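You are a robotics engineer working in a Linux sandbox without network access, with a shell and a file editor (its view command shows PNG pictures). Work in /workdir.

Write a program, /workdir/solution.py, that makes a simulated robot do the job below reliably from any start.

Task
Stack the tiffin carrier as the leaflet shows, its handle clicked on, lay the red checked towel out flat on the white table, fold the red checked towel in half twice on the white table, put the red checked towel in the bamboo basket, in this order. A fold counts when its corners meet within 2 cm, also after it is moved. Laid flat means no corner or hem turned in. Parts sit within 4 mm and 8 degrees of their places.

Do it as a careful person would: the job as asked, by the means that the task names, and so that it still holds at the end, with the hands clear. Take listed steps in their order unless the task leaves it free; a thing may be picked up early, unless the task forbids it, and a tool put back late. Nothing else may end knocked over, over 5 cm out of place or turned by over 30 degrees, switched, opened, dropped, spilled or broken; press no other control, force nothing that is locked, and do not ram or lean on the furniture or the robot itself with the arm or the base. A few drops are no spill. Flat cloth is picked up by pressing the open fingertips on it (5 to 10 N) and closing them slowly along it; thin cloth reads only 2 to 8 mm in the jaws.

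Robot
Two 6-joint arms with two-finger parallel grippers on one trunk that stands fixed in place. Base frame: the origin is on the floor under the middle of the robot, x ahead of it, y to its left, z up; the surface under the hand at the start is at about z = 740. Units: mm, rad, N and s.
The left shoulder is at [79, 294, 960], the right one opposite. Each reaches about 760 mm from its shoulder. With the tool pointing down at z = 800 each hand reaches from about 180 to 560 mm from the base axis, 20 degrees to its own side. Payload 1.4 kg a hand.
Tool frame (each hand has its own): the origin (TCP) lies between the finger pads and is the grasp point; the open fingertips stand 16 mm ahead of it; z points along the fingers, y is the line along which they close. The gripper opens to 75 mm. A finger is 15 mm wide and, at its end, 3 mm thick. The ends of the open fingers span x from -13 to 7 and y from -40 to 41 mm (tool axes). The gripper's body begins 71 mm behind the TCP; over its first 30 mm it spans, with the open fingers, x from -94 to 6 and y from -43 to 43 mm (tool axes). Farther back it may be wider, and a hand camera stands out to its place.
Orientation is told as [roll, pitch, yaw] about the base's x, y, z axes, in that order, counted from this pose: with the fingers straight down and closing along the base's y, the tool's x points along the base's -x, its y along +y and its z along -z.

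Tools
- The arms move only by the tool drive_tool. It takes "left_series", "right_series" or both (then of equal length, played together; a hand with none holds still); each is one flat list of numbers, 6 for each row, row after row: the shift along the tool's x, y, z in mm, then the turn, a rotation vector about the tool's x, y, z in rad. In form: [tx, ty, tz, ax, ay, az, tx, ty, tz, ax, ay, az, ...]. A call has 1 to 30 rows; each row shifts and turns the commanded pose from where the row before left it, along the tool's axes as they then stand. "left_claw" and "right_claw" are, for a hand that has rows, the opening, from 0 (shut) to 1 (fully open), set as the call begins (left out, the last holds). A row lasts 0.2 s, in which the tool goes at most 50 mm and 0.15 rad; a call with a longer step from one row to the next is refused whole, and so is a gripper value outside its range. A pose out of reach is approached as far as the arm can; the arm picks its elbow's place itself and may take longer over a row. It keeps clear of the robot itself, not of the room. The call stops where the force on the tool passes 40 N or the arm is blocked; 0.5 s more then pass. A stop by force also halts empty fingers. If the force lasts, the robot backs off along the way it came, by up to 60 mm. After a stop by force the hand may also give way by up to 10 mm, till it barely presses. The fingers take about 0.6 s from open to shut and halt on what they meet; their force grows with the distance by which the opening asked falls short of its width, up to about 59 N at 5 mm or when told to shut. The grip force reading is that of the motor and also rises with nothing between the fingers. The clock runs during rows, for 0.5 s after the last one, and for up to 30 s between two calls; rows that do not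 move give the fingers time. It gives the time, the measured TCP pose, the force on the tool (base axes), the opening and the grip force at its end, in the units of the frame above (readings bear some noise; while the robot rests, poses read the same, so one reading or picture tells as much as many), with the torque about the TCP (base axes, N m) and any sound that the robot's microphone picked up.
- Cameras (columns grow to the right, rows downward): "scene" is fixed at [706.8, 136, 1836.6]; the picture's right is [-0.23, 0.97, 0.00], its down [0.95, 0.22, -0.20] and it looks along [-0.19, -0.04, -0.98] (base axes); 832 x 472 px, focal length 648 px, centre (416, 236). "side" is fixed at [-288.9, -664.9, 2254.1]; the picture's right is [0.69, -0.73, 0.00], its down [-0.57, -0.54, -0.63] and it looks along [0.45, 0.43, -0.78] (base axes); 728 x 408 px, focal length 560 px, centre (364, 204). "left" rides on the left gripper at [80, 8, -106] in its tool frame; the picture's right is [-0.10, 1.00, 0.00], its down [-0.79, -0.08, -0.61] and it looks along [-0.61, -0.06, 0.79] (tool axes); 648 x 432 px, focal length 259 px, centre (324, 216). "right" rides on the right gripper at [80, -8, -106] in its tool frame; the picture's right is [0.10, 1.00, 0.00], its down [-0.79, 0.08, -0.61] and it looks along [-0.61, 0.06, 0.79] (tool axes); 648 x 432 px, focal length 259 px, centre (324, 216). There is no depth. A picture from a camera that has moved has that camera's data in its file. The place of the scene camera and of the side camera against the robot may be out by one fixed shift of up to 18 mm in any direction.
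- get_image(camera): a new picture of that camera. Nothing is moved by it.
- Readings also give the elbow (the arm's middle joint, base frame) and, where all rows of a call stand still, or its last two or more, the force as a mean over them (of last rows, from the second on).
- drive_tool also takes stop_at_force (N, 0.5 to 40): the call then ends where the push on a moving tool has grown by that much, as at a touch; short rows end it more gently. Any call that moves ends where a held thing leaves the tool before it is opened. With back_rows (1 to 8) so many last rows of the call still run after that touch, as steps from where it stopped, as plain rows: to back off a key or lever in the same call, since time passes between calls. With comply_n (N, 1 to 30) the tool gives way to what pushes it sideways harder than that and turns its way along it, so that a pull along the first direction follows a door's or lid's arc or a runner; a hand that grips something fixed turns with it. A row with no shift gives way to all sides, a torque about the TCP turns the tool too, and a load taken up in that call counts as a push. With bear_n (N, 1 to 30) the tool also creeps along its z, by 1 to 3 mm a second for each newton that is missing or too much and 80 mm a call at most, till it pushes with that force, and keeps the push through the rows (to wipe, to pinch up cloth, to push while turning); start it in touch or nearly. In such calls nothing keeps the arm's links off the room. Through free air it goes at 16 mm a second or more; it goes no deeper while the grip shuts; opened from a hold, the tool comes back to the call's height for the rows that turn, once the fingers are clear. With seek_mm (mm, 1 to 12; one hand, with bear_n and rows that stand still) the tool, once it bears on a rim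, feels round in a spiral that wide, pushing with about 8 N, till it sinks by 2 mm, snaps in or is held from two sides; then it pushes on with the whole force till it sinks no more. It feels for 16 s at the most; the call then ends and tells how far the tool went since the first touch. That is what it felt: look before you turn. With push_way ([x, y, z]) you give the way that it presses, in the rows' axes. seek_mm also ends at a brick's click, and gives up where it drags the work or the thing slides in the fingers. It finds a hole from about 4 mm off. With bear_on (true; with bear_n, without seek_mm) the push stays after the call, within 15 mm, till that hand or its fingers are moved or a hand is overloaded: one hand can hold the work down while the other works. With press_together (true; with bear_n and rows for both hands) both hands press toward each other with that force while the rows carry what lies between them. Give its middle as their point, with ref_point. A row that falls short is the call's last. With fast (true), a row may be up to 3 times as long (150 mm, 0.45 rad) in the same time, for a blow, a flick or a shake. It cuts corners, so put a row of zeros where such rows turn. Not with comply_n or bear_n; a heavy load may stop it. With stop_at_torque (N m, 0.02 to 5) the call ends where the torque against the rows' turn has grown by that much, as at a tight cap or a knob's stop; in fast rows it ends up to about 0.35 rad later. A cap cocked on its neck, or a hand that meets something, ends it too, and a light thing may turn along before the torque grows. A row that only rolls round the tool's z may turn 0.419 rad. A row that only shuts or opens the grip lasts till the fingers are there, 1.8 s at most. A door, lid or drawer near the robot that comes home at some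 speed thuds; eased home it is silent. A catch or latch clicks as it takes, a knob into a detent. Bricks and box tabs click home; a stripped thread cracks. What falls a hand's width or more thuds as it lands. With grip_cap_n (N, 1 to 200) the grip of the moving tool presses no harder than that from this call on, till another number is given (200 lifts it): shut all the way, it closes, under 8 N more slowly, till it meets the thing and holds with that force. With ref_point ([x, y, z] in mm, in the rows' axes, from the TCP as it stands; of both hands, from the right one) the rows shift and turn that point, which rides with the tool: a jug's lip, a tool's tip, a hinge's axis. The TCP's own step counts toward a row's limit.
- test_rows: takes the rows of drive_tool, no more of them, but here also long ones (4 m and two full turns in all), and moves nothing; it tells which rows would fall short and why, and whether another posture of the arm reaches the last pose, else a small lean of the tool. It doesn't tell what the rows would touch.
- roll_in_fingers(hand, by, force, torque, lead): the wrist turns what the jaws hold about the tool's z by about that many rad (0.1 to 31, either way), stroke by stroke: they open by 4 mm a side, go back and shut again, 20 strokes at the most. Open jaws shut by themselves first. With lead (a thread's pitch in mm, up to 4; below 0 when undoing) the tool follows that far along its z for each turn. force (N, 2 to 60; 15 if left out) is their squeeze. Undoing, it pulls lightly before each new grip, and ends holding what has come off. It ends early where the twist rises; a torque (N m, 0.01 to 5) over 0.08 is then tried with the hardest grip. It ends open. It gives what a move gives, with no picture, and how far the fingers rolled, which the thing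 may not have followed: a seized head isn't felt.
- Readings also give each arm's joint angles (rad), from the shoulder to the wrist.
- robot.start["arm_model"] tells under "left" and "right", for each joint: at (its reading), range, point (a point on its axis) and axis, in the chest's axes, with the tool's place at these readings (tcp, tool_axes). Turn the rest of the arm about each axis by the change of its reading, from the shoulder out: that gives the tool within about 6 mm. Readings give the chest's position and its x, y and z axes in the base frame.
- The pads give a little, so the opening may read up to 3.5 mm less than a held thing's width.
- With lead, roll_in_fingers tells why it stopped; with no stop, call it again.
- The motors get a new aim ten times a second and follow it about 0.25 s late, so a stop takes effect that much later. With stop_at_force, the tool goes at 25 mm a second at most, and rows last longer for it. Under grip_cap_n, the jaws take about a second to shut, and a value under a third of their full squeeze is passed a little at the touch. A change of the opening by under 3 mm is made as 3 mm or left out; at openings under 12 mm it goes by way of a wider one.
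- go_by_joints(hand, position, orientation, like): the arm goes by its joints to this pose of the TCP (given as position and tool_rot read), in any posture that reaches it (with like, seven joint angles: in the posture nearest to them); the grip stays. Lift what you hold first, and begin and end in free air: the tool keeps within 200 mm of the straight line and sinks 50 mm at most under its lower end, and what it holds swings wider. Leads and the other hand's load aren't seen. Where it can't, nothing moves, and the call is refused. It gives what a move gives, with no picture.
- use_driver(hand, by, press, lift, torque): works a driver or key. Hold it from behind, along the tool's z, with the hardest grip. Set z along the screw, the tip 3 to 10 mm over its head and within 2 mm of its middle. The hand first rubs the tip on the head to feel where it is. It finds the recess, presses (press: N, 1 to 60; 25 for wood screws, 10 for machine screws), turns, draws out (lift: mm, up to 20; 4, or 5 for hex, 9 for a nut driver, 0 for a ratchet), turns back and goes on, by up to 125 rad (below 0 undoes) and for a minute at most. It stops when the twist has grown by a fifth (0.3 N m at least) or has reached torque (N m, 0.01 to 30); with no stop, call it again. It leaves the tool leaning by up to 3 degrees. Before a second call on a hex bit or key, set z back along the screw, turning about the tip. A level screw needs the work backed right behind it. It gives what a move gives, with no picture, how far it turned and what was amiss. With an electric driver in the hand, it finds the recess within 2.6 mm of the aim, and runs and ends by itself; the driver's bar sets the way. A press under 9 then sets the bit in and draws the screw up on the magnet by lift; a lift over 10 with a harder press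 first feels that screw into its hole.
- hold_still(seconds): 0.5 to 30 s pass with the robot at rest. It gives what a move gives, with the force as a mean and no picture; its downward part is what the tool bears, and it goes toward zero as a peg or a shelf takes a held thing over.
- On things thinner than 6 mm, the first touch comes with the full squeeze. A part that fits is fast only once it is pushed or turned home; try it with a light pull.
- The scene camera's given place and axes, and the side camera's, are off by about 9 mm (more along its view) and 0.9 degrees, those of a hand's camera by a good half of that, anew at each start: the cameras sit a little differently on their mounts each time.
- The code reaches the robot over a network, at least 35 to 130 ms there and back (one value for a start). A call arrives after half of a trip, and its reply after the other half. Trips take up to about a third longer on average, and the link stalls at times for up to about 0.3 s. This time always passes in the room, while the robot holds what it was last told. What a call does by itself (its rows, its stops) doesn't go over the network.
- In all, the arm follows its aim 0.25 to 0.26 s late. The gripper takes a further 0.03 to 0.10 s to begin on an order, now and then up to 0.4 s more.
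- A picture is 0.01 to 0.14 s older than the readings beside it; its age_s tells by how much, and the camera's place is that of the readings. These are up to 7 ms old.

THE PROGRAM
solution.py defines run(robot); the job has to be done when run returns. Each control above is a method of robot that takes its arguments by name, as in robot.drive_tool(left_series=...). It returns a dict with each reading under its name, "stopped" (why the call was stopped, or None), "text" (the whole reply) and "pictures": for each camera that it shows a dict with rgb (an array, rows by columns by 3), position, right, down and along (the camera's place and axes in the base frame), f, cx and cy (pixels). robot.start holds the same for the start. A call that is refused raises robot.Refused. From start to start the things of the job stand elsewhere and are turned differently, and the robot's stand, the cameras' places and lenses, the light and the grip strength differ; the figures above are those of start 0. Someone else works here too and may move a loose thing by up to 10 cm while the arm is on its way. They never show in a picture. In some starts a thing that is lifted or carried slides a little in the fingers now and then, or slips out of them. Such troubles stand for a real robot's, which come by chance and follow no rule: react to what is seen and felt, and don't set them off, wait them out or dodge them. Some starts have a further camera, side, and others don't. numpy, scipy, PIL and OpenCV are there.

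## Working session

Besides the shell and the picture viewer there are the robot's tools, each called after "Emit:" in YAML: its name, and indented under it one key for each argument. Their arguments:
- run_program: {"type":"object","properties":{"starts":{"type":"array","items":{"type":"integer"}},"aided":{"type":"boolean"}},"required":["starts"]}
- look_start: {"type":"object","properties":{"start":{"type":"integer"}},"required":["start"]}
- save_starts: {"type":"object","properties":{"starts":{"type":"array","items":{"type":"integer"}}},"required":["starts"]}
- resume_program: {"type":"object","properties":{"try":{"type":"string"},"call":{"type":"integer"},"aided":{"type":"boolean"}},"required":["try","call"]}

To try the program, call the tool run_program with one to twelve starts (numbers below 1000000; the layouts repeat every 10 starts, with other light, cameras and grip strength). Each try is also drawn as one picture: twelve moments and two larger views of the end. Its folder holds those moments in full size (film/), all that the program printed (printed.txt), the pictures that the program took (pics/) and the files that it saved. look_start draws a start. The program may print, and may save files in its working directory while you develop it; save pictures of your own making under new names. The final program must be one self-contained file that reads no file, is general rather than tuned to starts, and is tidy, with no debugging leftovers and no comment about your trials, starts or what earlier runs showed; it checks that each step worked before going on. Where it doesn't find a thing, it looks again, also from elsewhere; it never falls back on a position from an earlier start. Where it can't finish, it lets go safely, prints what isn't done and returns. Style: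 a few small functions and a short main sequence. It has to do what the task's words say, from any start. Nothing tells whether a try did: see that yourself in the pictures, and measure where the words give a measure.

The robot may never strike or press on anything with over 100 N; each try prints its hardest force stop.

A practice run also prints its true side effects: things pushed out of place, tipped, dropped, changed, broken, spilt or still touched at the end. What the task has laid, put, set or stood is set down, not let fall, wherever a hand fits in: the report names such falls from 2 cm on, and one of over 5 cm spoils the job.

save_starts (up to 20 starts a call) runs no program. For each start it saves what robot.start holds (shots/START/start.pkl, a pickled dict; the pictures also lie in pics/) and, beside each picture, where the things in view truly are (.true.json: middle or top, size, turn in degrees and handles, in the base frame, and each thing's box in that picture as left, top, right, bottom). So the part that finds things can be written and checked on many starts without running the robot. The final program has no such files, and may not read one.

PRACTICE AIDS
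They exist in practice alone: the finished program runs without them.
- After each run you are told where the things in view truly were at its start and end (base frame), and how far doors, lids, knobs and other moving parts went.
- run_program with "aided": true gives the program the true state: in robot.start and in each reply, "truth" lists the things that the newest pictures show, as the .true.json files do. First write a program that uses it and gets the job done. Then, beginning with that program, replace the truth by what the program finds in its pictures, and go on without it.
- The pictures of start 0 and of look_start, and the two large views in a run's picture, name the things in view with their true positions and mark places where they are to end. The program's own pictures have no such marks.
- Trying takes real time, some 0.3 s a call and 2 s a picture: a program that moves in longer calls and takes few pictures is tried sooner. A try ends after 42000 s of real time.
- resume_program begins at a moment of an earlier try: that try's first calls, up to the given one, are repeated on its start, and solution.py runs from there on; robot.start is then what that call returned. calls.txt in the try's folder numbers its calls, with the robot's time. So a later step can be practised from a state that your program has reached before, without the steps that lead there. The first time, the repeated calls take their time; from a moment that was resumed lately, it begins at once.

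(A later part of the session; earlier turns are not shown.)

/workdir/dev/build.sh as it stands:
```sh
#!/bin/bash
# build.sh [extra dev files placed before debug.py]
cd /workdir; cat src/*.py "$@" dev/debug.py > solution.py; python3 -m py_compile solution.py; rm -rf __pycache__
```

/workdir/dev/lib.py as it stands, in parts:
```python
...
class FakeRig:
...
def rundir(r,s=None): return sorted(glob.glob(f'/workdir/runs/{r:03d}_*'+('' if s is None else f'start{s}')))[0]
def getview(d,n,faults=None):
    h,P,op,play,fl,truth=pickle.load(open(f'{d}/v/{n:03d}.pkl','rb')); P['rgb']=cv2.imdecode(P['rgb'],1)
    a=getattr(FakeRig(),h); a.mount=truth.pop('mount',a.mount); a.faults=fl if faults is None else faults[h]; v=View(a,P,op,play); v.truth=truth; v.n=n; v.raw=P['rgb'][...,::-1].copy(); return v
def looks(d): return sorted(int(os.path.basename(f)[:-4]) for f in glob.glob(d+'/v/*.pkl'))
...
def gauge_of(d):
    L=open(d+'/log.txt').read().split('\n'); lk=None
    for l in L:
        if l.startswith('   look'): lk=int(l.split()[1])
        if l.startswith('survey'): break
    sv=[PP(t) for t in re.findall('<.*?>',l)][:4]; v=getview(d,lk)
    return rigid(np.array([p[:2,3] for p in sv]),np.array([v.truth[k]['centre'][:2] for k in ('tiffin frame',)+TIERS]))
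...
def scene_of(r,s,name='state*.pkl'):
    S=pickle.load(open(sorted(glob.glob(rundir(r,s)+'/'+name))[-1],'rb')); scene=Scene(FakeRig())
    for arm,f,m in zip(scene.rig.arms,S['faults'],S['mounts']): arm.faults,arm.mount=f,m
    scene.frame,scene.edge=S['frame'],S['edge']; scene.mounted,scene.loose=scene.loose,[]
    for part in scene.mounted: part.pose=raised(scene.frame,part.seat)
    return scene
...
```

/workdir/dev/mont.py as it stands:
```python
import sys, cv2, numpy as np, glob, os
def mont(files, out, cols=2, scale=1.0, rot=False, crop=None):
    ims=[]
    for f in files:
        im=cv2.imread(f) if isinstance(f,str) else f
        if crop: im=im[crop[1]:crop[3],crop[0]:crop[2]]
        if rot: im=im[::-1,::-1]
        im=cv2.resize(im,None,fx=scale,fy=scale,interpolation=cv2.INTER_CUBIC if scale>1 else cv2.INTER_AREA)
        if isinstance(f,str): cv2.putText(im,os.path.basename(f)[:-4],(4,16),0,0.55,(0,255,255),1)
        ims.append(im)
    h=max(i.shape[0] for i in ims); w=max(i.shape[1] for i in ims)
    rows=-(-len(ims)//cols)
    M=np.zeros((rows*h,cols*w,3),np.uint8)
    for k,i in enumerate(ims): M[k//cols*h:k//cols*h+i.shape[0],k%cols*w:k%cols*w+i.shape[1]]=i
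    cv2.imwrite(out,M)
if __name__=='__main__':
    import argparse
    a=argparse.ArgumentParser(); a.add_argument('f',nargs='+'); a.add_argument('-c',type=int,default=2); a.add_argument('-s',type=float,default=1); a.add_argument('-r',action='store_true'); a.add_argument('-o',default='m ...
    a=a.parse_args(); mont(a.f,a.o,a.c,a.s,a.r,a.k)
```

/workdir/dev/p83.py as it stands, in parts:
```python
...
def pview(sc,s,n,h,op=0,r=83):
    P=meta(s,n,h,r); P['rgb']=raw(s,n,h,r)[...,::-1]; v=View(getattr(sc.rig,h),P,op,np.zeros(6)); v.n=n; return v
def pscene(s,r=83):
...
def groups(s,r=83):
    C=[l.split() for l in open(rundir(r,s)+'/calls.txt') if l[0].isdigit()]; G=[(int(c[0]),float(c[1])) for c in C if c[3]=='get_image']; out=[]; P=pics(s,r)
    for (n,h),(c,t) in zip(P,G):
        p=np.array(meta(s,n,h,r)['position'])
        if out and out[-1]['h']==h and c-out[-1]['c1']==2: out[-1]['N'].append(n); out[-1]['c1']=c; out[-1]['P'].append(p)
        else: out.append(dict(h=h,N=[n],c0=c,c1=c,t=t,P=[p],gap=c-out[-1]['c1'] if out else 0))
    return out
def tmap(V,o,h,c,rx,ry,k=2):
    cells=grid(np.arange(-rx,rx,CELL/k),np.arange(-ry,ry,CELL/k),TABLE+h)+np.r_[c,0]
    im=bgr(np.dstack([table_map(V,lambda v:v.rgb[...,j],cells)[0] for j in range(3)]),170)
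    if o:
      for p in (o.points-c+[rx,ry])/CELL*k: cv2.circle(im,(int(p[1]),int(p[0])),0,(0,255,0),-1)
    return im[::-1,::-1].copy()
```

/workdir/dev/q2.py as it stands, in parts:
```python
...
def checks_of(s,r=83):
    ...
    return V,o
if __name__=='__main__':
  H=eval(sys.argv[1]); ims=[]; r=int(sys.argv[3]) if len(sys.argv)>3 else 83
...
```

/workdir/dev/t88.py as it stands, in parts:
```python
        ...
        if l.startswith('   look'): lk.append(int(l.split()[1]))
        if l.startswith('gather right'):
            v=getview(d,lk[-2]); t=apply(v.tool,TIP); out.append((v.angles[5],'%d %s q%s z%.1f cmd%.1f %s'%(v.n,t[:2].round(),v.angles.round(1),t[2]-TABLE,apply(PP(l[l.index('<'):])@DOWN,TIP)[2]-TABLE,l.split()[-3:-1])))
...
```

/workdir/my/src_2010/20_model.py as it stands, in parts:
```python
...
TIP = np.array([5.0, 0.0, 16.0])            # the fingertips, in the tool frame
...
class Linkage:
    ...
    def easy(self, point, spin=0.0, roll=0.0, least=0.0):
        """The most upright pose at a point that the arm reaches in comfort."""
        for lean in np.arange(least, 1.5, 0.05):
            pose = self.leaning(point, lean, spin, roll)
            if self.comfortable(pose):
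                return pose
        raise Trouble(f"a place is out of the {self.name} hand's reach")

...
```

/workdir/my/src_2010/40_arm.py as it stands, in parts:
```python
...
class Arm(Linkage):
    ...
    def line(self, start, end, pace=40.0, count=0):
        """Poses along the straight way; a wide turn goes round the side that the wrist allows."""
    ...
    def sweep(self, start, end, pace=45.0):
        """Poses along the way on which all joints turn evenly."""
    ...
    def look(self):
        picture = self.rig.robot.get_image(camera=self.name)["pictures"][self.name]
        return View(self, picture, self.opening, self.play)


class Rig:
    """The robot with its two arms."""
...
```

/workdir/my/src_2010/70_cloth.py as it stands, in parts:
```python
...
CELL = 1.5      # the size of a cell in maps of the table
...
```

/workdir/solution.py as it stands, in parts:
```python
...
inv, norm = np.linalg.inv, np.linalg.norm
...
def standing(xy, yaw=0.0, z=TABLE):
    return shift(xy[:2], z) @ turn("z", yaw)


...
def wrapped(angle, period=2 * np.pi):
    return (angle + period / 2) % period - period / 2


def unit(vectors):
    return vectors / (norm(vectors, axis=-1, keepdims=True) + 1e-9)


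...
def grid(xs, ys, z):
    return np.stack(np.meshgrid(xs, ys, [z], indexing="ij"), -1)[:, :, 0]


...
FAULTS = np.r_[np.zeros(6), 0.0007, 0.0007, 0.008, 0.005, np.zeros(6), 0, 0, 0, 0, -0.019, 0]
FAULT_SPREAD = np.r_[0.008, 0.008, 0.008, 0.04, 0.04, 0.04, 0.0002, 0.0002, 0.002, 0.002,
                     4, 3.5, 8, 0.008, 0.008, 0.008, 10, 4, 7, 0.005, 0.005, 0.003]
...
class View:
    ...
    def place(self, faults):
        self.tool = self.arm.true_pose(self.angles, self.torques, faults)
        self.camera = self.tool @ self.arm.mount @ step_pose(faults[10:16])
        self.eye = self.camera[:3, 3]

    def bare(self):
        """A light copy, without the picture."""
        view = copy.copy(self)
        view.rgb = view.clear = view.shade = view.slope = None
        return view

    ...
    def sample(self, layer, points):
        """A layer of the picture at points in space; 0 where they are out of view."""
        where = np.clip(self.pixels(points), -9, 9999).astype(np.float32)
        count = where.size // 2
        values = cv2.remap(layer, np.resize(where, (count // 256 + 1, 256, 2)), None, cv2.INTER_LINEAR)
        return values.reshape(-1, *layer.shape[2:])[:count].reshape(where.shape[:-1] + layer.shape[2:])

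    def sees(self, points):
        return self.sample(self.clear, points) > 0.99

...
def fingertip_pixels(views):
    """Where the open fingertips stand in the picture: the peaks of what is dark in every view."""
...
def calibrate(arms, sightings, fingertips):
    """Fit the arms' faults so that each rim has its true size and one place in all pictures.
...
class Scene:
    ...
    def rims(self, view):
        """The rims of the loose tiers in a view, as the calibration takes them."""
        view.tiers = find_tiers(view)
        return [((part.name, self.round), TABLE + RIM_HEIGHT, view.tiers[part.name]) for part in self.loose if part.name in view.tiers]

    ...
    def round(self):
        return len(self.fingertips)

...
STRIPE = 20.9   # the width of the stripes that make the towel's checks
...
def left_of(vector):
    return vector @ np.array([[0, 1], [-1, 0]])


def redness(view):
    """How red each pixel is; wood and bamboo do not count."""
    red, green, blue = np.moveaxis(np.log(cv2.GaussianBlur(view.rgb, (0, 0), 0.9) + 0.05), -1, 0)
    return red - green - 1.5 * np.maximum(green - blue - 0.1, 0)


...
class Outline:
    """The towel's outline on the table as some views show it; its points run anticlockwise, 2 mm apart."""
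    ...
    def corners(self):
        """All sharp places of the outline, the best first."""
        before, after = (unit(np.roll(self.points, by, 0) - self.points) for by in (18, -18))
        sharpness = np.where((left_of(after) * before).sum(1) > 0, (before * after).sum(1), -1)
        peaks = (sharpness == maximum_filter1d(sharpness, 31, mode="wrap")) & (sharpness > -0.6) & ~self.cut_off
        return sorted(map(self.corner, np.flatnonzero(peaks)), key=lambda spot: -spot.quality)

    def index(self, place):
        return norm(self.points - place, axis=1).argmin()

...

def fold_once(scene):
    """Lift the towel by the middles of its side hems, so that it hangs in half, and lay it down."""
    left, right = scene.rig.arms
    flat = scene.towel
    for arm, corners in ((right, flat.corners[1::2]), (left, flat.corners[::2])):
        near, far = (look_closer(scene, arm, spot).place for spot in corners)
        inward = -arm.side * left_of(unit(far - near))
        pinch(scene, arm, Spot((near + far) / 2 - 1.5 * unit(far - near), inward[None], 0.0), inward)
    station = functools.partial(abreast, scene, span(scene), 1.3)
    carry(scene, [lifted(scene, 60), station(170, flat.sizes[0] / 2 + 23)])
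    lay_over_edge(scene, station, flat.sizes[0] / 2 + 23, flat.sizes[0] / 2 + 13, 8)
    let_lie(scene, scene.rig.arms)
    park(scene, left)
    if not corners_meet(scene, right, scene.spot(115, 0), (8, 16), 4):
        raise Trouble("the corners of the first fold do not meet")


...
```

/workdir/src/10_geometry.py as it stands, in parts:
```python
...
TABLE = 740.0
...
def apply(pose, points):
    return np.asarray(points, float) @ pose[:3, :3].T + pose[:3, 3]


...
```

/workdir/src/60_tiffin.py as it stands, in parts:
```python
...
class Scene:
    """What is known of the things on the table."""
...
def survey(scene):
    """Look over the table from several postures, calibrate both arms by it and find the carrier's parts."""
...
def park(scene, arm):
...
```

View /workdir/my/a.png

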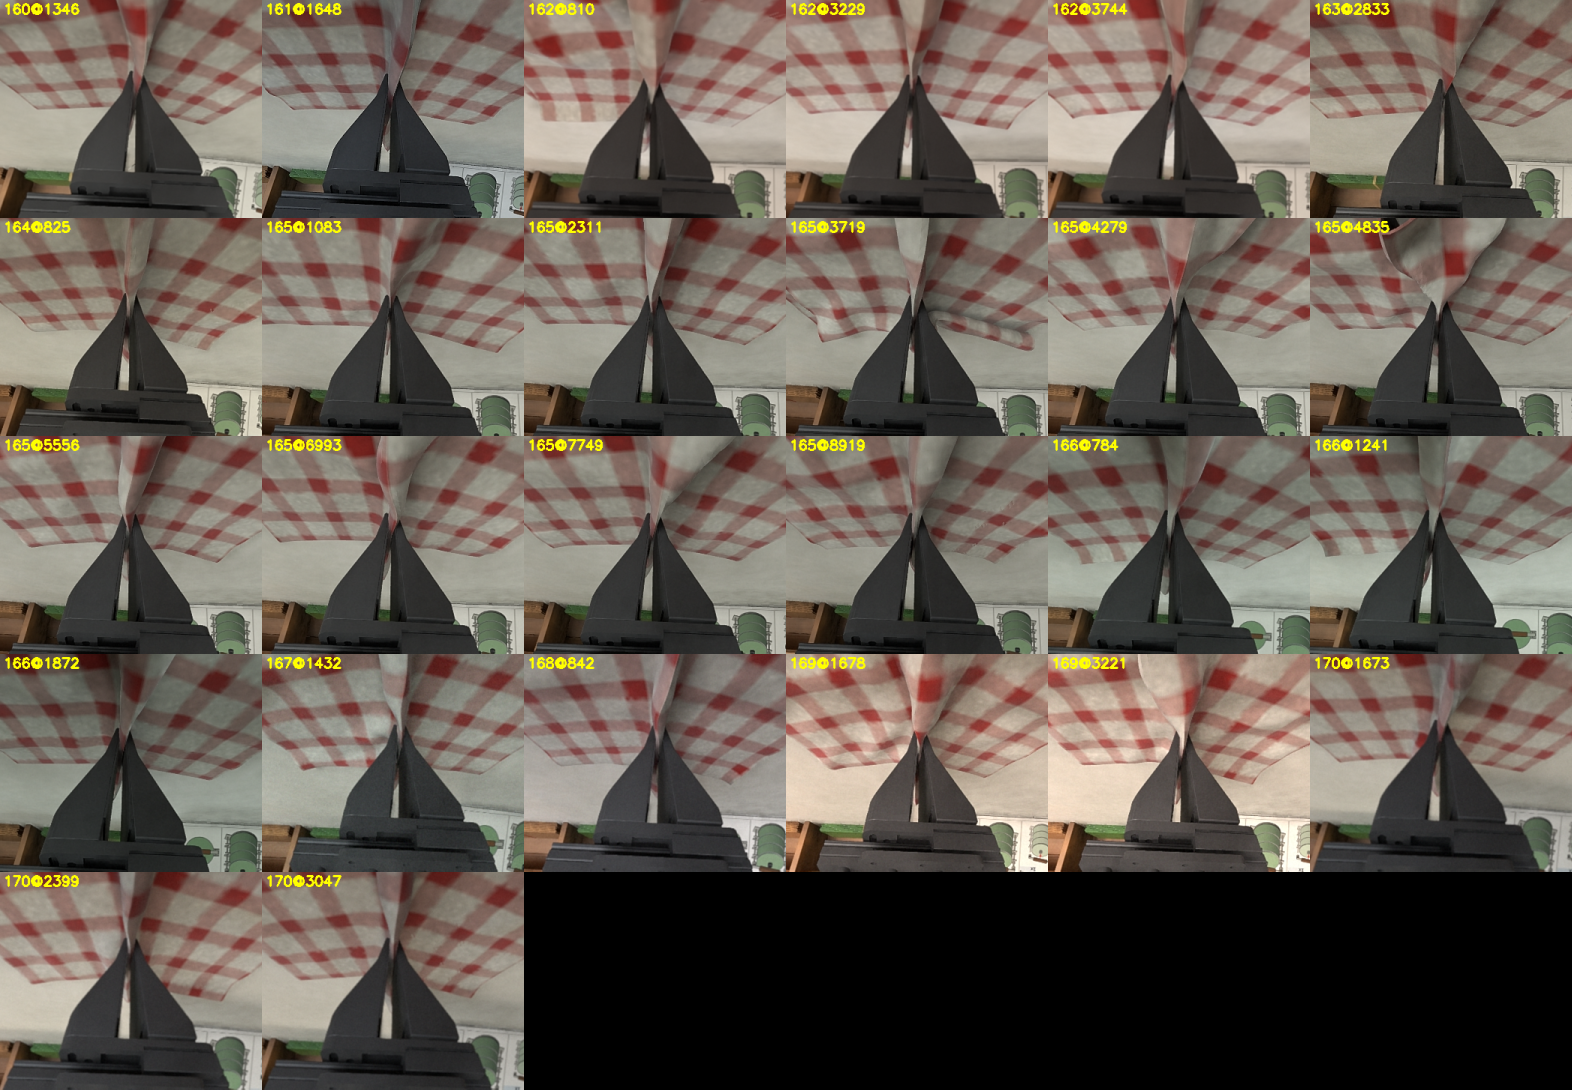

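```bash
cd /workdir/dev; cat > x84.py <<'EOF'


EXTRA = ((400, -110, 215, -0.25, 0, 0), (330, -110, 215, -0.25, 0.2, 0), (300, -60, 230, -0.25, -0.3, -0.3), (340, -80, 115, -0.1, 0, 0),
         (430, -60, 115, -0.2, 0.3, 0), (380, -120, 110, 0, 1.2, 0), (470, -150, 110, 0, 1.3, 0), (520, -200, 120, 0.1, 1.4, 0),
         (450, -40, 150, 0, 1.7, -0.3), (520, -80, 115, 0.3, 0.5, 0), (560, -60, 150, 0.6, 0.8, 0), (480, -100, 170, 0, 0.3, 0),
         (420, -40, 115, 0.35, -0.6, 0), (420, -20, 150, 0, -1.7, 0.2))


def run(robot):
    scene = Scene(Rig(robot))
    survey(scene)
    park(scene, scene.rig.left)
    arm = scene.rig.right
    for x, y, h, lean, spin, roll in EXTRA:
        arm.run(arm.sweep(arm.pose, arm.easy((x, y, TABLE + h), spin, roll, lean)), claw=75)
        arm.look()
EOF
python3 - <<'EOF'
from lib import *
exec(open('x84.py').read()); a=FakeRig().right; P=a.easy((280,-400,1000))
for x,y,h,l,s,r in EXTRA:
    Q=a.easy((x,y,TABLE+h),s,r,l); W=a.sweep(P,Q); print(len(W),'%.2f'%min(map(a.leeway,W)),int(min(apply(w,TIP)[2] for w in W)-TABLE),end=' | '); P=Q
EOF
./build.sh dev/x84.py
```

```text
9 0.14 198 | 3 0.12 198 | 4 0.12 203 | 3 0.24 99 | 3 0.19 99 | 7 0.25 94 | 3 0.44 93 | 2 0.46 98 | 6 0.21 108 | 11 0.25 98 | 4 0.69 105 | 6 0.15 132 | 6 0.28 98 | 9 0.28 101 | 
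```

Emit:
run_program:
  starts: [123,133,125,135,165,173,120,146]
  aided: true

```text
start 123: the program ran to its end; ended at 80 s after 57 calls; force stops 0; side effects: none; picture: runs/084_start123/film.png
truly, at the start (base frame, mm): tiffin frame middle [406.0, 300.0, 831.0], turned -87.0 degrees; rice tier middle [465.0, -51.0, 766.0], turned -87.0 degrees; rendang tier middle [434.0, 122.0, 766.0], turned 172.0 degrees; green bean tier middle [560.0, 300.0, 766.0], turned -90.0 degrees; tiffin lid middle [612.0, -50.0, 753.0], turned -156.0 degrees; tiffin handle middle [560.0, 119.0, 749.0], turned -102.0 degrees; red checked towel middle [473.0, -262.0, 759.0], its own corners [[576.0, -227.0, 747.0], [503.0, -283.0, 741.0], [353.0, -303.0, 741.0], [509.0, -189.0, 752.0]], 23% lying open; white table top [737.0, 290.0, 740.0], turned -90.0 degrees; towel basket top [479.0, 548.0, 744.0], turned -77.0 degrees; bamboo basket middle [479.0, 548.0, 757.0], turned -77.0 degrees
truly, at the end (base frame, mm): tiffin frame middle [406.0, 300.0, 831.0], turned -87.0 degrees; rice tier middle [465.0, -51.0, 766.0], turned -87.0 degrees; rendang tier middle [434.0, 122.0, 766.0], turned 172.0 degrees; green bean tier middle [560.0, 300.0, 766.0], turned -90.0 degrees; tiffin lid middle [612.0, -50.0, 753.0], turned -156.0 degrees; tiffin handle middle [560.0, 119.0, 749.0], turned -102.0 degrees; red checked towel middle [473.0, -262.0, 759.0], its own corners [[576.0, -227.0, 747.0], [503.0, -283.0, 741.0], [353.0, -303.0, 741.0], [509.0, -189.0, 752.0]], 23% lying open; white table top [737.0, 290.0, 740.0], turned -90.0 degrees; towel basket top [479.0, 548.0, 744.0], turned -77.0 degrees; bamboo basket middle [479.0, 548.0, 757.0], turned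 -77.0 degrees

start 133: the program ran to its end; ended at 78 s after 56 calls; force stops 0; side effects: none; picture: runs/084_start133/film.png
truly, at the start (base frame, mm): tiffin frame middle [406.0, 300.0, 831.0], turned -87.0 degrees; rice tier middle [465.0, -51.0, 766.0], turned -87.0 degrees; rendang tier middle [434.0, 122.0, 766.0], turned 172.0 degrees; green bean tier middle [560.0, 300.0, 766.0], turned -90.0 degrees; tiffin lid middle [612.0, -50.0, 753.0], turned -156.0 degrees; tiffin handle middle [560.0, 119.0, 749.0], turned -102.0 degrees; red checked towel middle [473.0, -262.0, 759.0], its own corners [[576.0, -227.0, 747.0], [503.0, -283.0, 741.0], [353.0, -304.0, 741.0], [509.0, -190.0, 752.0]], 23% lying open; white table top [737.0, 290.0, 740.0], turned -90.0 degrees; towel basket top [479.0, 548.0, 744.0], turned -77.0 degrees; bamboo basket middle [479.0, 548.0, 757.0], turned -77.0 degrees
truly, at the end (base frame, mm): tiffin frame middle [406.0, 300.0, 831.0], turned -87.0 degrees; rice tier middle [465.0, -51.0, 766.0], turned -87.0 degrees; rendang tier middle [434.0, 122.0, 766.0], turned 172.0 degrees; green bean tier middle [560.0, 300.0, 766.0], turned -90.0 degrees; tiffin lid middle [612.0, -50.0, 753.0], turned -156.0 degrees; tiffin handle middle [560.0, 119.0, 749.0], turned -102.0 degrees; red checked towel middle [473.0, -262.0, 759.0], its own corners [[576.0, -227.0, 747.0], [503.0, -283.0, 741.0], [353.0, -304.0, 741.0], [509.0, -190.0, 752.0]], 23% lying open; white table top [737.0, 290.0, 740.0], turned -90.0 degrees; towel basket top [479.0, 548.0, 744.0], turned -77.0 degrees; bamboo basket middle [479.0, 548.0, 757.0], turned -77.0 degrees

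start 125: the program ran to its end; ended at 77 s after 57 calls; force stops 0; side effects: none; picture: runs/084_start125/film.png
truly, at the start (base frame, mm): tiffin frame middle [416.0, 352.0, 831.0], turned -90.0 degrees; rice tier middle [466.0, 29.0, 766.0], turned 1.0 degrees; rendang tier middle [439.0, 195.0, 766.0], turned 175.0 degrees; green bean tier middle [569.0, 353.0, 766.0], turned -97.0 degrees; tiffin lid middle [642.0, 22.0, 753.0], turned 119.0 degrees; tiffin handle middle [580.0, 185.0, 749.0], turned -99.0 degrees; red checked towel middle [466.0, -245.0, 760.0], its own corners [[522.0, -164.0, 751.0], [500.0, -269.0, 741.0], [382.0, -347.0, 741.0], [472.0, -179.0, 741.0]], 20% lying open; white table top [737.0, 340.0, 740.0], turned -90.0 degrees; towel basket top [479.0, 593.0, 744.0], turned -92.0 degrees; bamboo basket middle [479.0, 593.0, 757.0], turned -92.0 degrees
truly, at the end (base frame, mm): tiffin frame middle [416.0, 352.0, 831.0], turned -90.0 degrees; rice tier middle [466.0, 29.0, 766.0], turned 1.0 degrees; rendang tier middle [439.0, 195.0, 766.0], turned 175.0 degrees; green bean tier middle [569.0, 353.0, 766.0], turned -97.0 degrees; tiffin lid middle [642.0, 22.0, 753.0], turned 119.0 degrees; tiffin handle middle [580.0, 185.0, 749.0], turned -99.0 degrees; red checked towel middle [466.0, -245.0, 760.0], its own corners [[522.0, -164.0, 751.0], [500.0, -269.0, 741.0], [382.0, -347.0, 741.0], [472.0, -179.0, 741.0]], 20% lying open; white table top [737.0, 340.0, 740.0], turned -90.0 degrees; towel basket top [479.0, 593.0, 744.0], turned -92.0 degrees; bamboo basket middle [479.0, 593.0, 757.0], turned -92.0 degrees

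start 135: the program ran to its end; ended at 85 s after 56 calls; force stops 0; side effects: none; picture: runs/084_start135/film.png
truly, at the start (base frame, mm): tiffin frame middle [416.0, 352.0, 831.0], turned -90.0 degrees; rice tier middle [466.0, 29.0, 766.0], turned 1.0 degrees; rendang tier middle [439.0, 195.0, 766.0], turned 175.0 degrees; green bean tier middle [569.0, 353.0, 766.0], turned -97.0 degrees; tiffin lid middle [642.0, 22.0, 753.0], turned 119.0 degrees; tiffin handle middle [580.0, 185.0, 749.0], turned -99.0 degrees; red checked towel middle [466.0, -245.0, 760.0], its own corners [[522.0, -164.0, 751.0], [500.0, -269.0, 741.0], [382.0, -347.0, 741.0], [472.0, -179.0, 741.0]], 20% lying open; white table top [737.0, 340.0, 740.0], turned -90.0 degrees; towel basket top [479.0, 593.0, 744.0], turned -92.0 degrees; bamboo basket middle [479.0, 593.0, 757.0], turned -92.0 degrees
truly, at the end (base frame, mm): tiffin frame middle [416.0, 352.0, 831.0], turned -90.0 degrees; rice tier middle [466.0, 29.0, 766.0], turned 1.0 degrees; rendang tier middle [439.0, 195.0, 766.0], turned 175.0 degrees; green bean tier middle [569.0, 353.0, 766.0], turned -97.0 degrees; tiffin lid middle [642.0, 22.0, 753.0], turned 119.0 degrees; tiffin handle middle [580.0, 185.0, 749.0], turned -99.0 degrees; red checked towel middle [466.0, -245.0, 760.0], its own corners [[522.0, -164.0, 751.0], [500.0, -269.0, 741.0], [382.0, -347.0, 741.0], [472.0, -179.0, 741.0]], 20% lying open; white table top [737.0, 340.0, 740.0], turned -90.0 degrees; towel basket top [479.0, 593.0, 744.0], turned -92.0 degrees; bamboo basket middle [479.0, 593.0, 757.0], turned -92.0 degrees

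start 165: the program ran to its end; ended at 86 s after 56 calls; force stops 0; side effects: none; picture: runs/084_start165/film.png
truly, at the start (base frame, mm): tiffin frame middle [416.0, 352.0, 831.0], turned -90.0 degrees; rice tier middle [466.0, 29.0, 766.0], turned 1.0 degrees; rendang tier middle [439.0, 195.0, 766.0], turned 175.0 degrees; green bean tier middle [569.0, 353.0, 766.0], turned -97.0 degrees; tiffin lid middle [642.0, 22.0, 753.0], turned 119.0 degrees; tiffin handle middle [580.0, 185.0, 749.0], turned -99.0 degrees; red checked towel middle [466.0, -245.0, 760.0], its own corners [[522.0, -164.0, 751.0], [500.0, -269.0, 741.0], [382.0, -347.0, 741.0], [472.0, -179.0, 741.0]], 20% lying open; white table top [737.0, 340.0, 740.0], turned -90.0 degrees; towel basket top [479.0, 593.0, 744.0], turned -92.0 degrees; bamboo basket middle [479.0, 593.0, 757.0], turned -92.0 degrees
truly, at the end (base frame, mm): tiffin frame middle [416.0, 352.0, 831.0], turned -90.0 degrees; rice tier middle [466.0, 29.0, 766.0], turned 1.0 degrees; rendang tier middle [439.0, 195.0, 766.0], turned 175.0 degrees; green bean tier middle [569.0, 353.0, 766.0], turned -97.0 degrees; tiffin lid middle [642.0, 22.0, 753.0], turned 119.0 degrees; tiffin handle middle [580.0, 185.0, 749.0], turned -99.0 degrees; red checked towel middle [466.0, -245.0, 760.0], its own corners [[522.0, -164.0, 751.0], [500.0, -269.0, 741.0], [382.0, -347.0, 741.0], [472.0, -179.0, 741.0]], 20% lying open; white table top [737.0, 340.0, 740.0], turned -90.0 degrees; towel basket top [479.0, 593.0, 744.0], turned -92.0 degrees; bamboo basket middle [479.0, 593.0, 757.0], turned -92.0 degrees

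start 173: the program ran to its end; ended at 78 s after 56 calls; force stops 0; side effects: none; picture: runs/084_start173/film.png
truly, at the start (base frame, mm): tiffin frame middle [406.0, 300.0, 831.0], turned -87.0 degrees; rice tier middle [465.0, -51.0, 766.0], turned -87.0 degrees; rendang tier middle [434.0, 122.0, 766.0], turned 172.0 degrees; green bean tier middle [560.0, 300.0, 766.0], turned -90.0 degrees; tiffin lid middle [612.0, -50.0, 753.0], turned -156.0 degrees; tiffin handle middle [560.0, 119.0, 749.0], turned -102.0 degrees; red checked towel middle [473.0, -262.0, 759.0], its own corners [[576.0, -227.0, 747.0], [503.0, -283.0, 741.0], [353.0, -303.0, 741.0], [509.0, -189.0, 752.0]], 23% lying open; white table top [737.0, 290.0, 740.0], turned -90.0 degrees; towel basket top [479.0, 548.0, 744.0], turned -77.0 degrees; bamboo basket middle [479.0, 548.0, 757.0], turned -77.0 degrees
truly, at the end (base frame, mm): tiffin frame middle [406.0, 300.0, 831.0], turned -87.0 degrees; rice tier middle [465.0, -51.0, 766.0], turned -87.0 degrees; rendang tier middle [434.0, 122.0, 766.0], turned 172.0 degrees; green bean tier middle [560.0, 300.0, 766.0], turned -90.0 degrees; tiffin lid middle [612.0, -50.0, 753.0], turned -156.0 degrees; tiffin handle middle [560.0, 119.0, 749.0], turned -102.0 degrees; red checked towel middle [473.0, -262.0, 759.0], its own corners [[576.0, -227.0, 747.0], [503.0, -283.0, 741.0], [353.0, -303.0, 741.0], [509.0, -189.0, 752.0]], 23% lying open; white table top [737.0, 290.0, 740.0], turned -90.0 degrees; towel basket top [479.0, 548.0, 744.0], turned -77.0 degrees; bamboo basket middle [479.0, 548.0, 757.0], turned -77.0 degrees

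start 120: the program ran to its end; ended at 82 s after 57 calls; force stops 0; side effects: none; picture: runs/084_start120/film.png
truly, at the start (base frame, mm): tiffin frame middle [387.0, 261.0, 831.0], turned 100.0 degrees; rice tier middle [437.0, -59.0, 766.0], turned -166.0 degrees; rendang tier middle [420.0, 98.0, 766.0], turned 180.0 degrees; green bean tier middle [529.0, 249.0, 766.0], turned -93.0 degrees; tiffin lid middle [610.0, -94.0, 753.0], turned -92.0 degrees; tiffin handle middle [571.0, 60.0, 749.0], turned -96.0 degrees; red checked towel middle [499.0, -306.0, 760.0], its own corners [[603.0, -285.0, 746.0], [523.0, -346.0, 741.0], [386.0, -354.0, 741.0], [516.0, -252.0, 784.0]], 20% lying open; white table top [737.0, 240.0, 740.0], turned -90.0 degrees; towel basket top [535.0, 496.0, 744.0], turned -93.0 degrees; bamboo basket middle [535.0, 496.0, 757.0], turned -93.0 degrees
truly, at the end (base frame, mm): tiffin frame middle [387.0, 261.0, 831.0], turned 100.0 degrees; rice tier middle [437.0, -59.0, 766.0], turned -166.0 degrees; rendang tier middle [420.0, 98.0, 766.0], turned 180.0 degrees; green bean tier middle [529.0, 249.0, 766.0], turned -93.0 degrees; tiffin lid middle [610.0, -94.0, 753.0], turned -92.0 degrees; tiffin handle middle [571.0, 60.0, 749.0], turned -96.0 degrees; red checked towel middle [499.0, -306.0, 760.0], its own corners [[603.0, -285.0, 746.0], [523.0, -346.0, 741.0], [386.0, -354.0, 741.0], [516.0, -252.0, 784.0]], 20% lying open; white table top [737.0, 240.0, 740.0], turned -90.0 degrees; towel basket top [535.0, 496.0, 744.0], turned -93.0 degrees; bamboo basket middle [535.0, 496.0, 757.0], turned -93.0 degrees; leaflet middle [805.0, 174.0, 873.0], turned -96.0 degrees

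start 146: the program ran to its end; ended at 77 s after 57 calls; force stops 0; side effects: none; picture: runs/084_start146/film.png
truly, at the start (base frame, mm): tiffin frame middle [326.0, 352.0, 831.0], turned -95.0 degrees; rice tier middle [339.0, 7.0, 766.0], turned -149.0 degrees; rendang tier middle [348.0, 190.0, 766.0], turned -176.0 degrees; green bean tier middle [486.0, 340.0, 766.0], turned 1.0 degrees; tiffin lid middle [500.0, 25.0, 753.0], turned -90.0 degrees; tiffin handle middle [475.0, 195.0, 749.0], turned -85.0 degrees; red checked towel middle [387.0, -244.0, 758.0], its own corners [[505.0, -234.0, 748.0], [433.0, -285.0, 741.0], [258.0, -280.0, 741.0], [367.0, -119.0, 741.0]], 27% lying open; white table top [637.0, 340.0, 740.0], turned -90.0 degrees; towel basket top [391.0, 596.0, 744.0], turned -109.0 degrees; bamboo basket middle [391.0, 596.0, 757.0], turned -109.0 degrees
truly, at the end (base frame, mm): tiffin frame middle [326.0, 352.0, 831.0], turned -95.0 degrees; rice tier middle [376.0, 60.0, 766.0], turned -149.0 degrees; rendang tier middle [348.0, 190.0, 766.0], turned -176.0 degrees; green bean tier middle [486.0, 340.0, 766.0], turned 1.0 degrees; tiffin lid middle [500.0, 25.0, 753.0], turned -90.0 degrees; tiffin handle middle [475.0, 195.0, 749.0], turned -85.0 degrees; red checked towel middle [387.0, -244.0, 758.0], its own corners [[505.0, -234.0, 748.0], [433.0, -285.0, 741.0], [258.0, -280.0, 741.0], [367.0, -119.0, 741.0]], 27% lying open; white table top [637.0, 340.0, 740.0], turned -90.0 degrees; towel basket top [391.0, 596.0, 744.0], turned -109.0 degrees; bamboo basket middle [391.0, 596.0, 757.0], turned -109.0 degrees
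```

```bash
cd /workdir/dev; cp ../my/solution_083.py ../solution.py; cat > q5.py <<'EOF'
from q2 import *
import lib
def phase2(v,place,axes,r=42,h=1.):
    L=grid(np.arange(-r,r+.1,2),np.arange(-r,r+.1,2),0)[...,:2].reshape(-1,2); P=np.c_[place+L@axes,np.full(len(L),TABLE+h)]; w=v.sees(P)
    if w.mean()<.5: return None
    T=L[w]*np.pi/STRIPE; c=np.linalg.lstsq(np.c_[np.cos(T),np.sin(T),np.ones(len(T))],v.sample(v.red,P)[w],rcond=None)[0]; return np.arctan2(c[2:4],c[:2])*STRIPE/np.pi
def flat_sets(s,sc):
    out=[]
    if s>=160:
        G=groups(s)
        for h,g in [x for x in checks_of(s) if x[0]==4][:2]:
            i=[x['c0'] for x in G].index(g['c0']); R=[x for x in G[:i] if x['h']=='right']; far=[x for x in R if x['P'][0][2]>1030][-1]
            out.append([pview(sc,s,n,'right') for n in R[-1]['N'][-3:]+far['N'][:2]])
        return out
    d=rundir(82,s); N=[]; on=False
    for l in open(d+'/log.txt'):
        if l.startswith('   look'): N.append(int(l.split()[1]))
        if l.startswith('towel'): T=[int(x) for x in l.split()[1].split(',')]
        if l.startswith('STEP'): on='fold_once' in l; N=[]
        if on and l.startswith('gather right'):
            V=[getview(d,n) for n in N[:4]+T[:2]]; on=False; out.append(V)
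            for v in V: v.arm=sc.rig.right
    return out[:2]
def judge(sc,V):
    for v in V: v.place(v.arm.faults)
    C=[]
    for v,way in zip(V,((-1,-1),(1,-1))):
        o=Outline([v],sc.edge); C.append(max(o.corners(),key=lambda c:c.place@way).place)
    al=unit(C[1]-C[0]); ax=np.array([al,left_of(al)]); m=(C[0]+C[1])/2+2*STRIPE*ax[1]
    ph=[phase2(v,m,ax) for v in V[2:]]+[phase2(v,m+6*STRIPE*ax[1],ax) for v in V[2:]]; ph=np.array([p for p in ph if p is not None]); ref=7*np.sign(phase2(V[0],C[0]+2*STRIPE*ax.sum(0),ax)); e=wrapped(ph-ref,2*STRIPE)
    return 'L%.0f e%.1f,%.1f'%(norm(C[1]-C[0]),*np.sqrt((e**2).mean(0)))
S0=FAULT_SPREAD.copy()
def main(starts,variants):
  for s in starts:
    d=rundir(84,s); V=[getview(d,n) for n in looks(d)]; sc=Scene(FakeRig()); sc.edge=standing((200,0))
    for v in V: a=getattr(sc.rig,v.arm.name); a.mount=v.arm.mount; a.faults=v.arm.faults; v.arm=a
    FS=flat_sets(s,sc)
    for W in FS:
        for v in W: v.red=redness(v)
    tips=[(W[-1].bare(),fingertip_pixels(W)) for W in (V[:5],V[5:12])]
    for a in sc.rig.arms: a.faults=FAULTS.copy()
    calibrate(sc.rig.arms,[(v,sc.rims(v)) for v in V[:12]],tips)
    for v in V: v.place(v.arm.faults)
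    S=[(v,sc.rims(v)) for v in V]; F0=[a.faults for a in sc.rig.arms]; print(s,''.join(str(len(r)) for v,r in S))
    for name,idx,wide in variants:
        lib.FAULT_SPREAD=S0*wide
        for a,f in zip(sc.rig.arms,F0): a.faults=f
        t=time.time(); calibrate(sc.rig.arms,S[:12]+[S[12+i] for i in idx],tips); f=sc.rig.right.faults
        print('  %-6s'%name,np.degrees(f[:6]).round(1),f[10:13].round(),(1000*f[13:16]).round(),f[16:19].round(),(1000*f[19:]).round(),*[judge(sc,W) for W in FS],'%.0fs'%(time.time()-t),flush=True)
if __name__=='__main__':
    w=np.ones(22); w2=w.copy(); w2[3:6]=1.7
    main(map(int,sys.argv[1:]),[('base',[],w),('all',range(14),w),('allw',range(14),w2),('high',[0,1,2,8,10,11,13],w2)])
EOF
(python3 q5.py 123 125 165 120 > /tmp/a 2>&1 & python3 q5.py 133 135 173 > /tmp/b 2>&1; wait; cat /tmp/a /tmp/b | tr -s ' ')
```

```text
123 22223312123322201111222222
 base [ 0.5 0. -0.1 -6.4 -3.5 -1.2] [-6. 2. 15.] [-10. 6. -8.] [-12. 3. -1.] [ 9. -15. 1.] L329 e14.4,10.8 L328 e15.2,8.5 2s
 all [ 0.4 -0.5 -0. -6.9 -2.6 -0.6] [-6. 4. 13.] [ 2. -3. -9.] [-12. 2. -8.] [ 7. -15. 1.] L332 e14.9,11.4 L331 e16.1,8.8 6s
 allw [ 0.4 -0.5 0. -7. -2.6 -0.6] [-6. 4. 13.] [ 3. -3. -9.] [-12. 2. -7.] [ 7. -15. 1.] L332 e14.9,11.4 L331 e16.1,8.7 6s
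 high [ 0.3 -0.7 -0.1 -6.2 -2.7 -0.5] [-6. 3. 13.] [ -4. -2. -10.] [-11. 3. -11.] [ 7. -16. 1.] L332 e14.8,11.0 L331 e16.1,8.7 5s
125 30201312121321111010111121
 base [ 0.2 0.8 -0.1 4.6 -0.3 2.8] [ 0. -2. 1.] [ -9. -29. -4.] [-0. -3. -3.] [ -1. -16. 1.] L335 e10.9,6.9 L337 e7.3,6.3 2s
 all [ 0. 0.9 -0.8 5.3 -1.2 2.9] [-2. -3. 3.] [ -9. -10. 0.] [-0. -1. -3.] [ 0. -20. 0.] L336 e11.1,7.1 L339 e7.1,6.0 5s
 allw [ 0. 0.9 -0.8 5.4 -1.2 2.9] [-2. -3. 3.] [ -9. -11. 1.] [-0. -1. -4.] [ 0. -20. 0.] L336 e11.2,7.0 L339 e7.1,6.0 5s
 high [ 0.2 0.9 -0.7 5.2 -1. 2.7] [-1. -3. 2.] [ -9. -16. -1.] [-0. -2. -5.] [ 1. -19. 0.] L335 e11.1,6.7 L338 e7.2,6.8 3s
165 20102322223321111010111221
 base [ 0.1 0.6 0.1 4.1 -1. 2.4] [ 2. -3. 3.] [-3. -7. -1.] [ 2. -2. -5.] [ -4. -18. 0.] L347 e4.3,2.7 L340 e5.8,1.9 3s
 all [ 0. 0.9 -1. 5.3 -1.1 2.5] [ 2. -4. 3.] [-9. -7. -2.] [ 2. -2. -5.] [ -4. -20. 0.] L347 e4.2,1.8 L340 e5.5,2.6 4s
 allw [ 0. 0.9 -1. 5.4 -1.1 2.5] [ 2. -4. 3.] [-9. -8. -1.] [ 2. -2. -5.] [ -4. -20. 0.] L347 e4.3,1.7 L340 e5.5,2.6 4s
 high [ 0.1 0.9 -0.8 5.2 -0.9 2.5] [ 3. -4. 3.] [ -8. -14. -4.] [ 2. -2. -4.] [ -2. -19. 0.] L347 e4.1,1.5 L340 e5.5,3.0 4s
120 21222313121322211110121232
 base [ 0.4 -0. 0.2 0.6 -2.1 -0.4] [-2. 2. 16.] [-2. -2. 1.] [ 4. 2. -5.] [ 5. -22. 1.] L334 e1.6,0.7 L334 e2.9,3.9 2s
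 all [ 0.3 0.4 0.4 0.1 -2. -0.3] [-2. 1. 16.] [-6. -4. 1.] [ 4. 3. -3.] [ 2. -25. 1.] L332 e1.6,0.7 L335 e2.1,3.4 4s
 allw [ 0.3 0.4 0.4 0.1 -2. -0.3] [-2. 1. 16.] [-6. -4. 1.] [ 4. 3. -3.] [ 2. -25. 1.] L332 e1.5,0.7 L335 e2.2,3.4 4s
 high [ 0.4 0.3 0.5 -0.1 -2. -0.2] [-2. 1. 16.] [-4. -4. 3.] [ 3. 2. -3.] [ 2. -24. 1.] L334 e1.6,0.9 L335 e2.4,2.9 3s
133 22222312122322101110222222
 base [ 0.2 0. -0.1 -6.5 -3.4 -0.6] [1. 4. 4.] [-20. 14. -4.] [-12. 4. -0.] [ 9. -13. 1.] L335 e13.4,6.6 L330 e6.6,4.0 2s
 all [ 0.3 -0.4 -0.1 -7. -3. -0.2] [1. 6. 5.] [-7. 6. -5.] [-13. 3. -7.] [ 13. -13. 1.] L338 e12.9,6.7 L332 e7.5,4.2 6s
 allw [ 0.3 -0.4 0. -7.2 -3. -0.2] [1. 6. 5.] [-7. 6. -5.] [-13. 3. -6.] [ 13. -13. 1.] L338 e13.0,6.8 L332 e7.3,4.0 6s
 high [ 0.2 -0.7 -0.1 -6.3 -3. -0.3] [2. 6. 5.] [-11. 7. -8.] [-11. 3. -10.] [ 14. -12. 1.] L338 e12.8,6.9 L332 e8.1,4.0 5s
135 20101322221221111010111221
 base [-0.1 0.6 0.1 4.3 -1. 2.8] [ 1. -1. 4.] [-10. -11. -2.] [ 1. -1. -4.] [ -1. -17. -0.] L344 e10.0,10.1 1s
 all [-0. 1. -1.1 5.9 -1.3 2.6] [-0. -2. 5.] [-15. -5. -1.] [ 1. -1. -5.] [ -0. -22. -0.] L344 e10.0,8.9 4s
 allw [-0. 1. -1.2 6. -1.3 2.7] [-0. -2. 5.] [-15. -5. -0.] [ 1. -1. -6.] [ -0. -22. -0.] L343 e10.0,8.9 4s
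 high [ 0.1 1. -1.1 5.9 -1.1 2.6] [ 0. -3. 5.] [-15. -10. -1.] [ 2. -2. -5.] [ -1. -21. 0.] L343 e10.0,8.7 3s
173 22222312123322101110222222
 base [ 0.4 -0.2 -0.1 -6.7 -3.6 -1.3] [-5. -1. -6.] [-15. 10. -5.] [-13. 2. -1.] [ 11. -13. 1.] L321 e12.6,16.5 L319 e14.5,14.1 2s
 all [ 0.4 -0.6 -0.1 -7.1 -2.5 -0.8] [-5. 0. -8.] [-6. 1. -6.] [-12. 1. -8.] [ 6. -14. 1.] L323 e13.4,16.1 L320 e14.2,13.5 7s
 allw [ 0.4 -0.5 0. -7.2 -2.5 -0.8] [-5. 1. -8.] [-6. 1. -6.] [-12. 1. -7.] [ 6. -14. 1.] L322 e12.7,15.7 L320 e14.3,13.5 7s
 high [ 0.3 -0.9 0. -6.6 -2.6 -0.7] [-5. 1. -7.] [-9. 3. -9.] [-11. 2. -10.] [ 9. -13. 1.] L324 e13.9,16.3 L321 e14.3,14.1 6s
```

```bash
cd /workdir/dev; cat > q6.py <<'EOF'
from q5 import *
ims=[]
for s in (123,173,135,165,120):
    sc=pscene(s) if s>=160 else scene_of(82,s); V=flat_sets(s,sc)[0]; V=V[:3]+V[-2:-1]
    C=[max(Outline([v],sc.edge).corners(),key=lambda c:c.place@way).place for v,way in zip(V,((-1,-1),(1,-1)))]; m=(C[0]+C[1])/2+[0,60]
    for v in V:
        im=tmap([v],Outline([v],sc.edge),1,m,200,100,1.9)
        for p in (np.linspace(*C,9)-m+[200,100])/CELL*1.9: cv2.line(im,(0,im.shape[0]-1-int(p[0])),(im.shape[1]-1-int(p[1]),im.shape[0]-1-int(p[0])),(255,0,0),1)
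        ims.append(lab(im,s))
mont(ims,'/workdir/my/a.png',8,.9)
EOF
python3 q6.py
```

```text
(no output)
```

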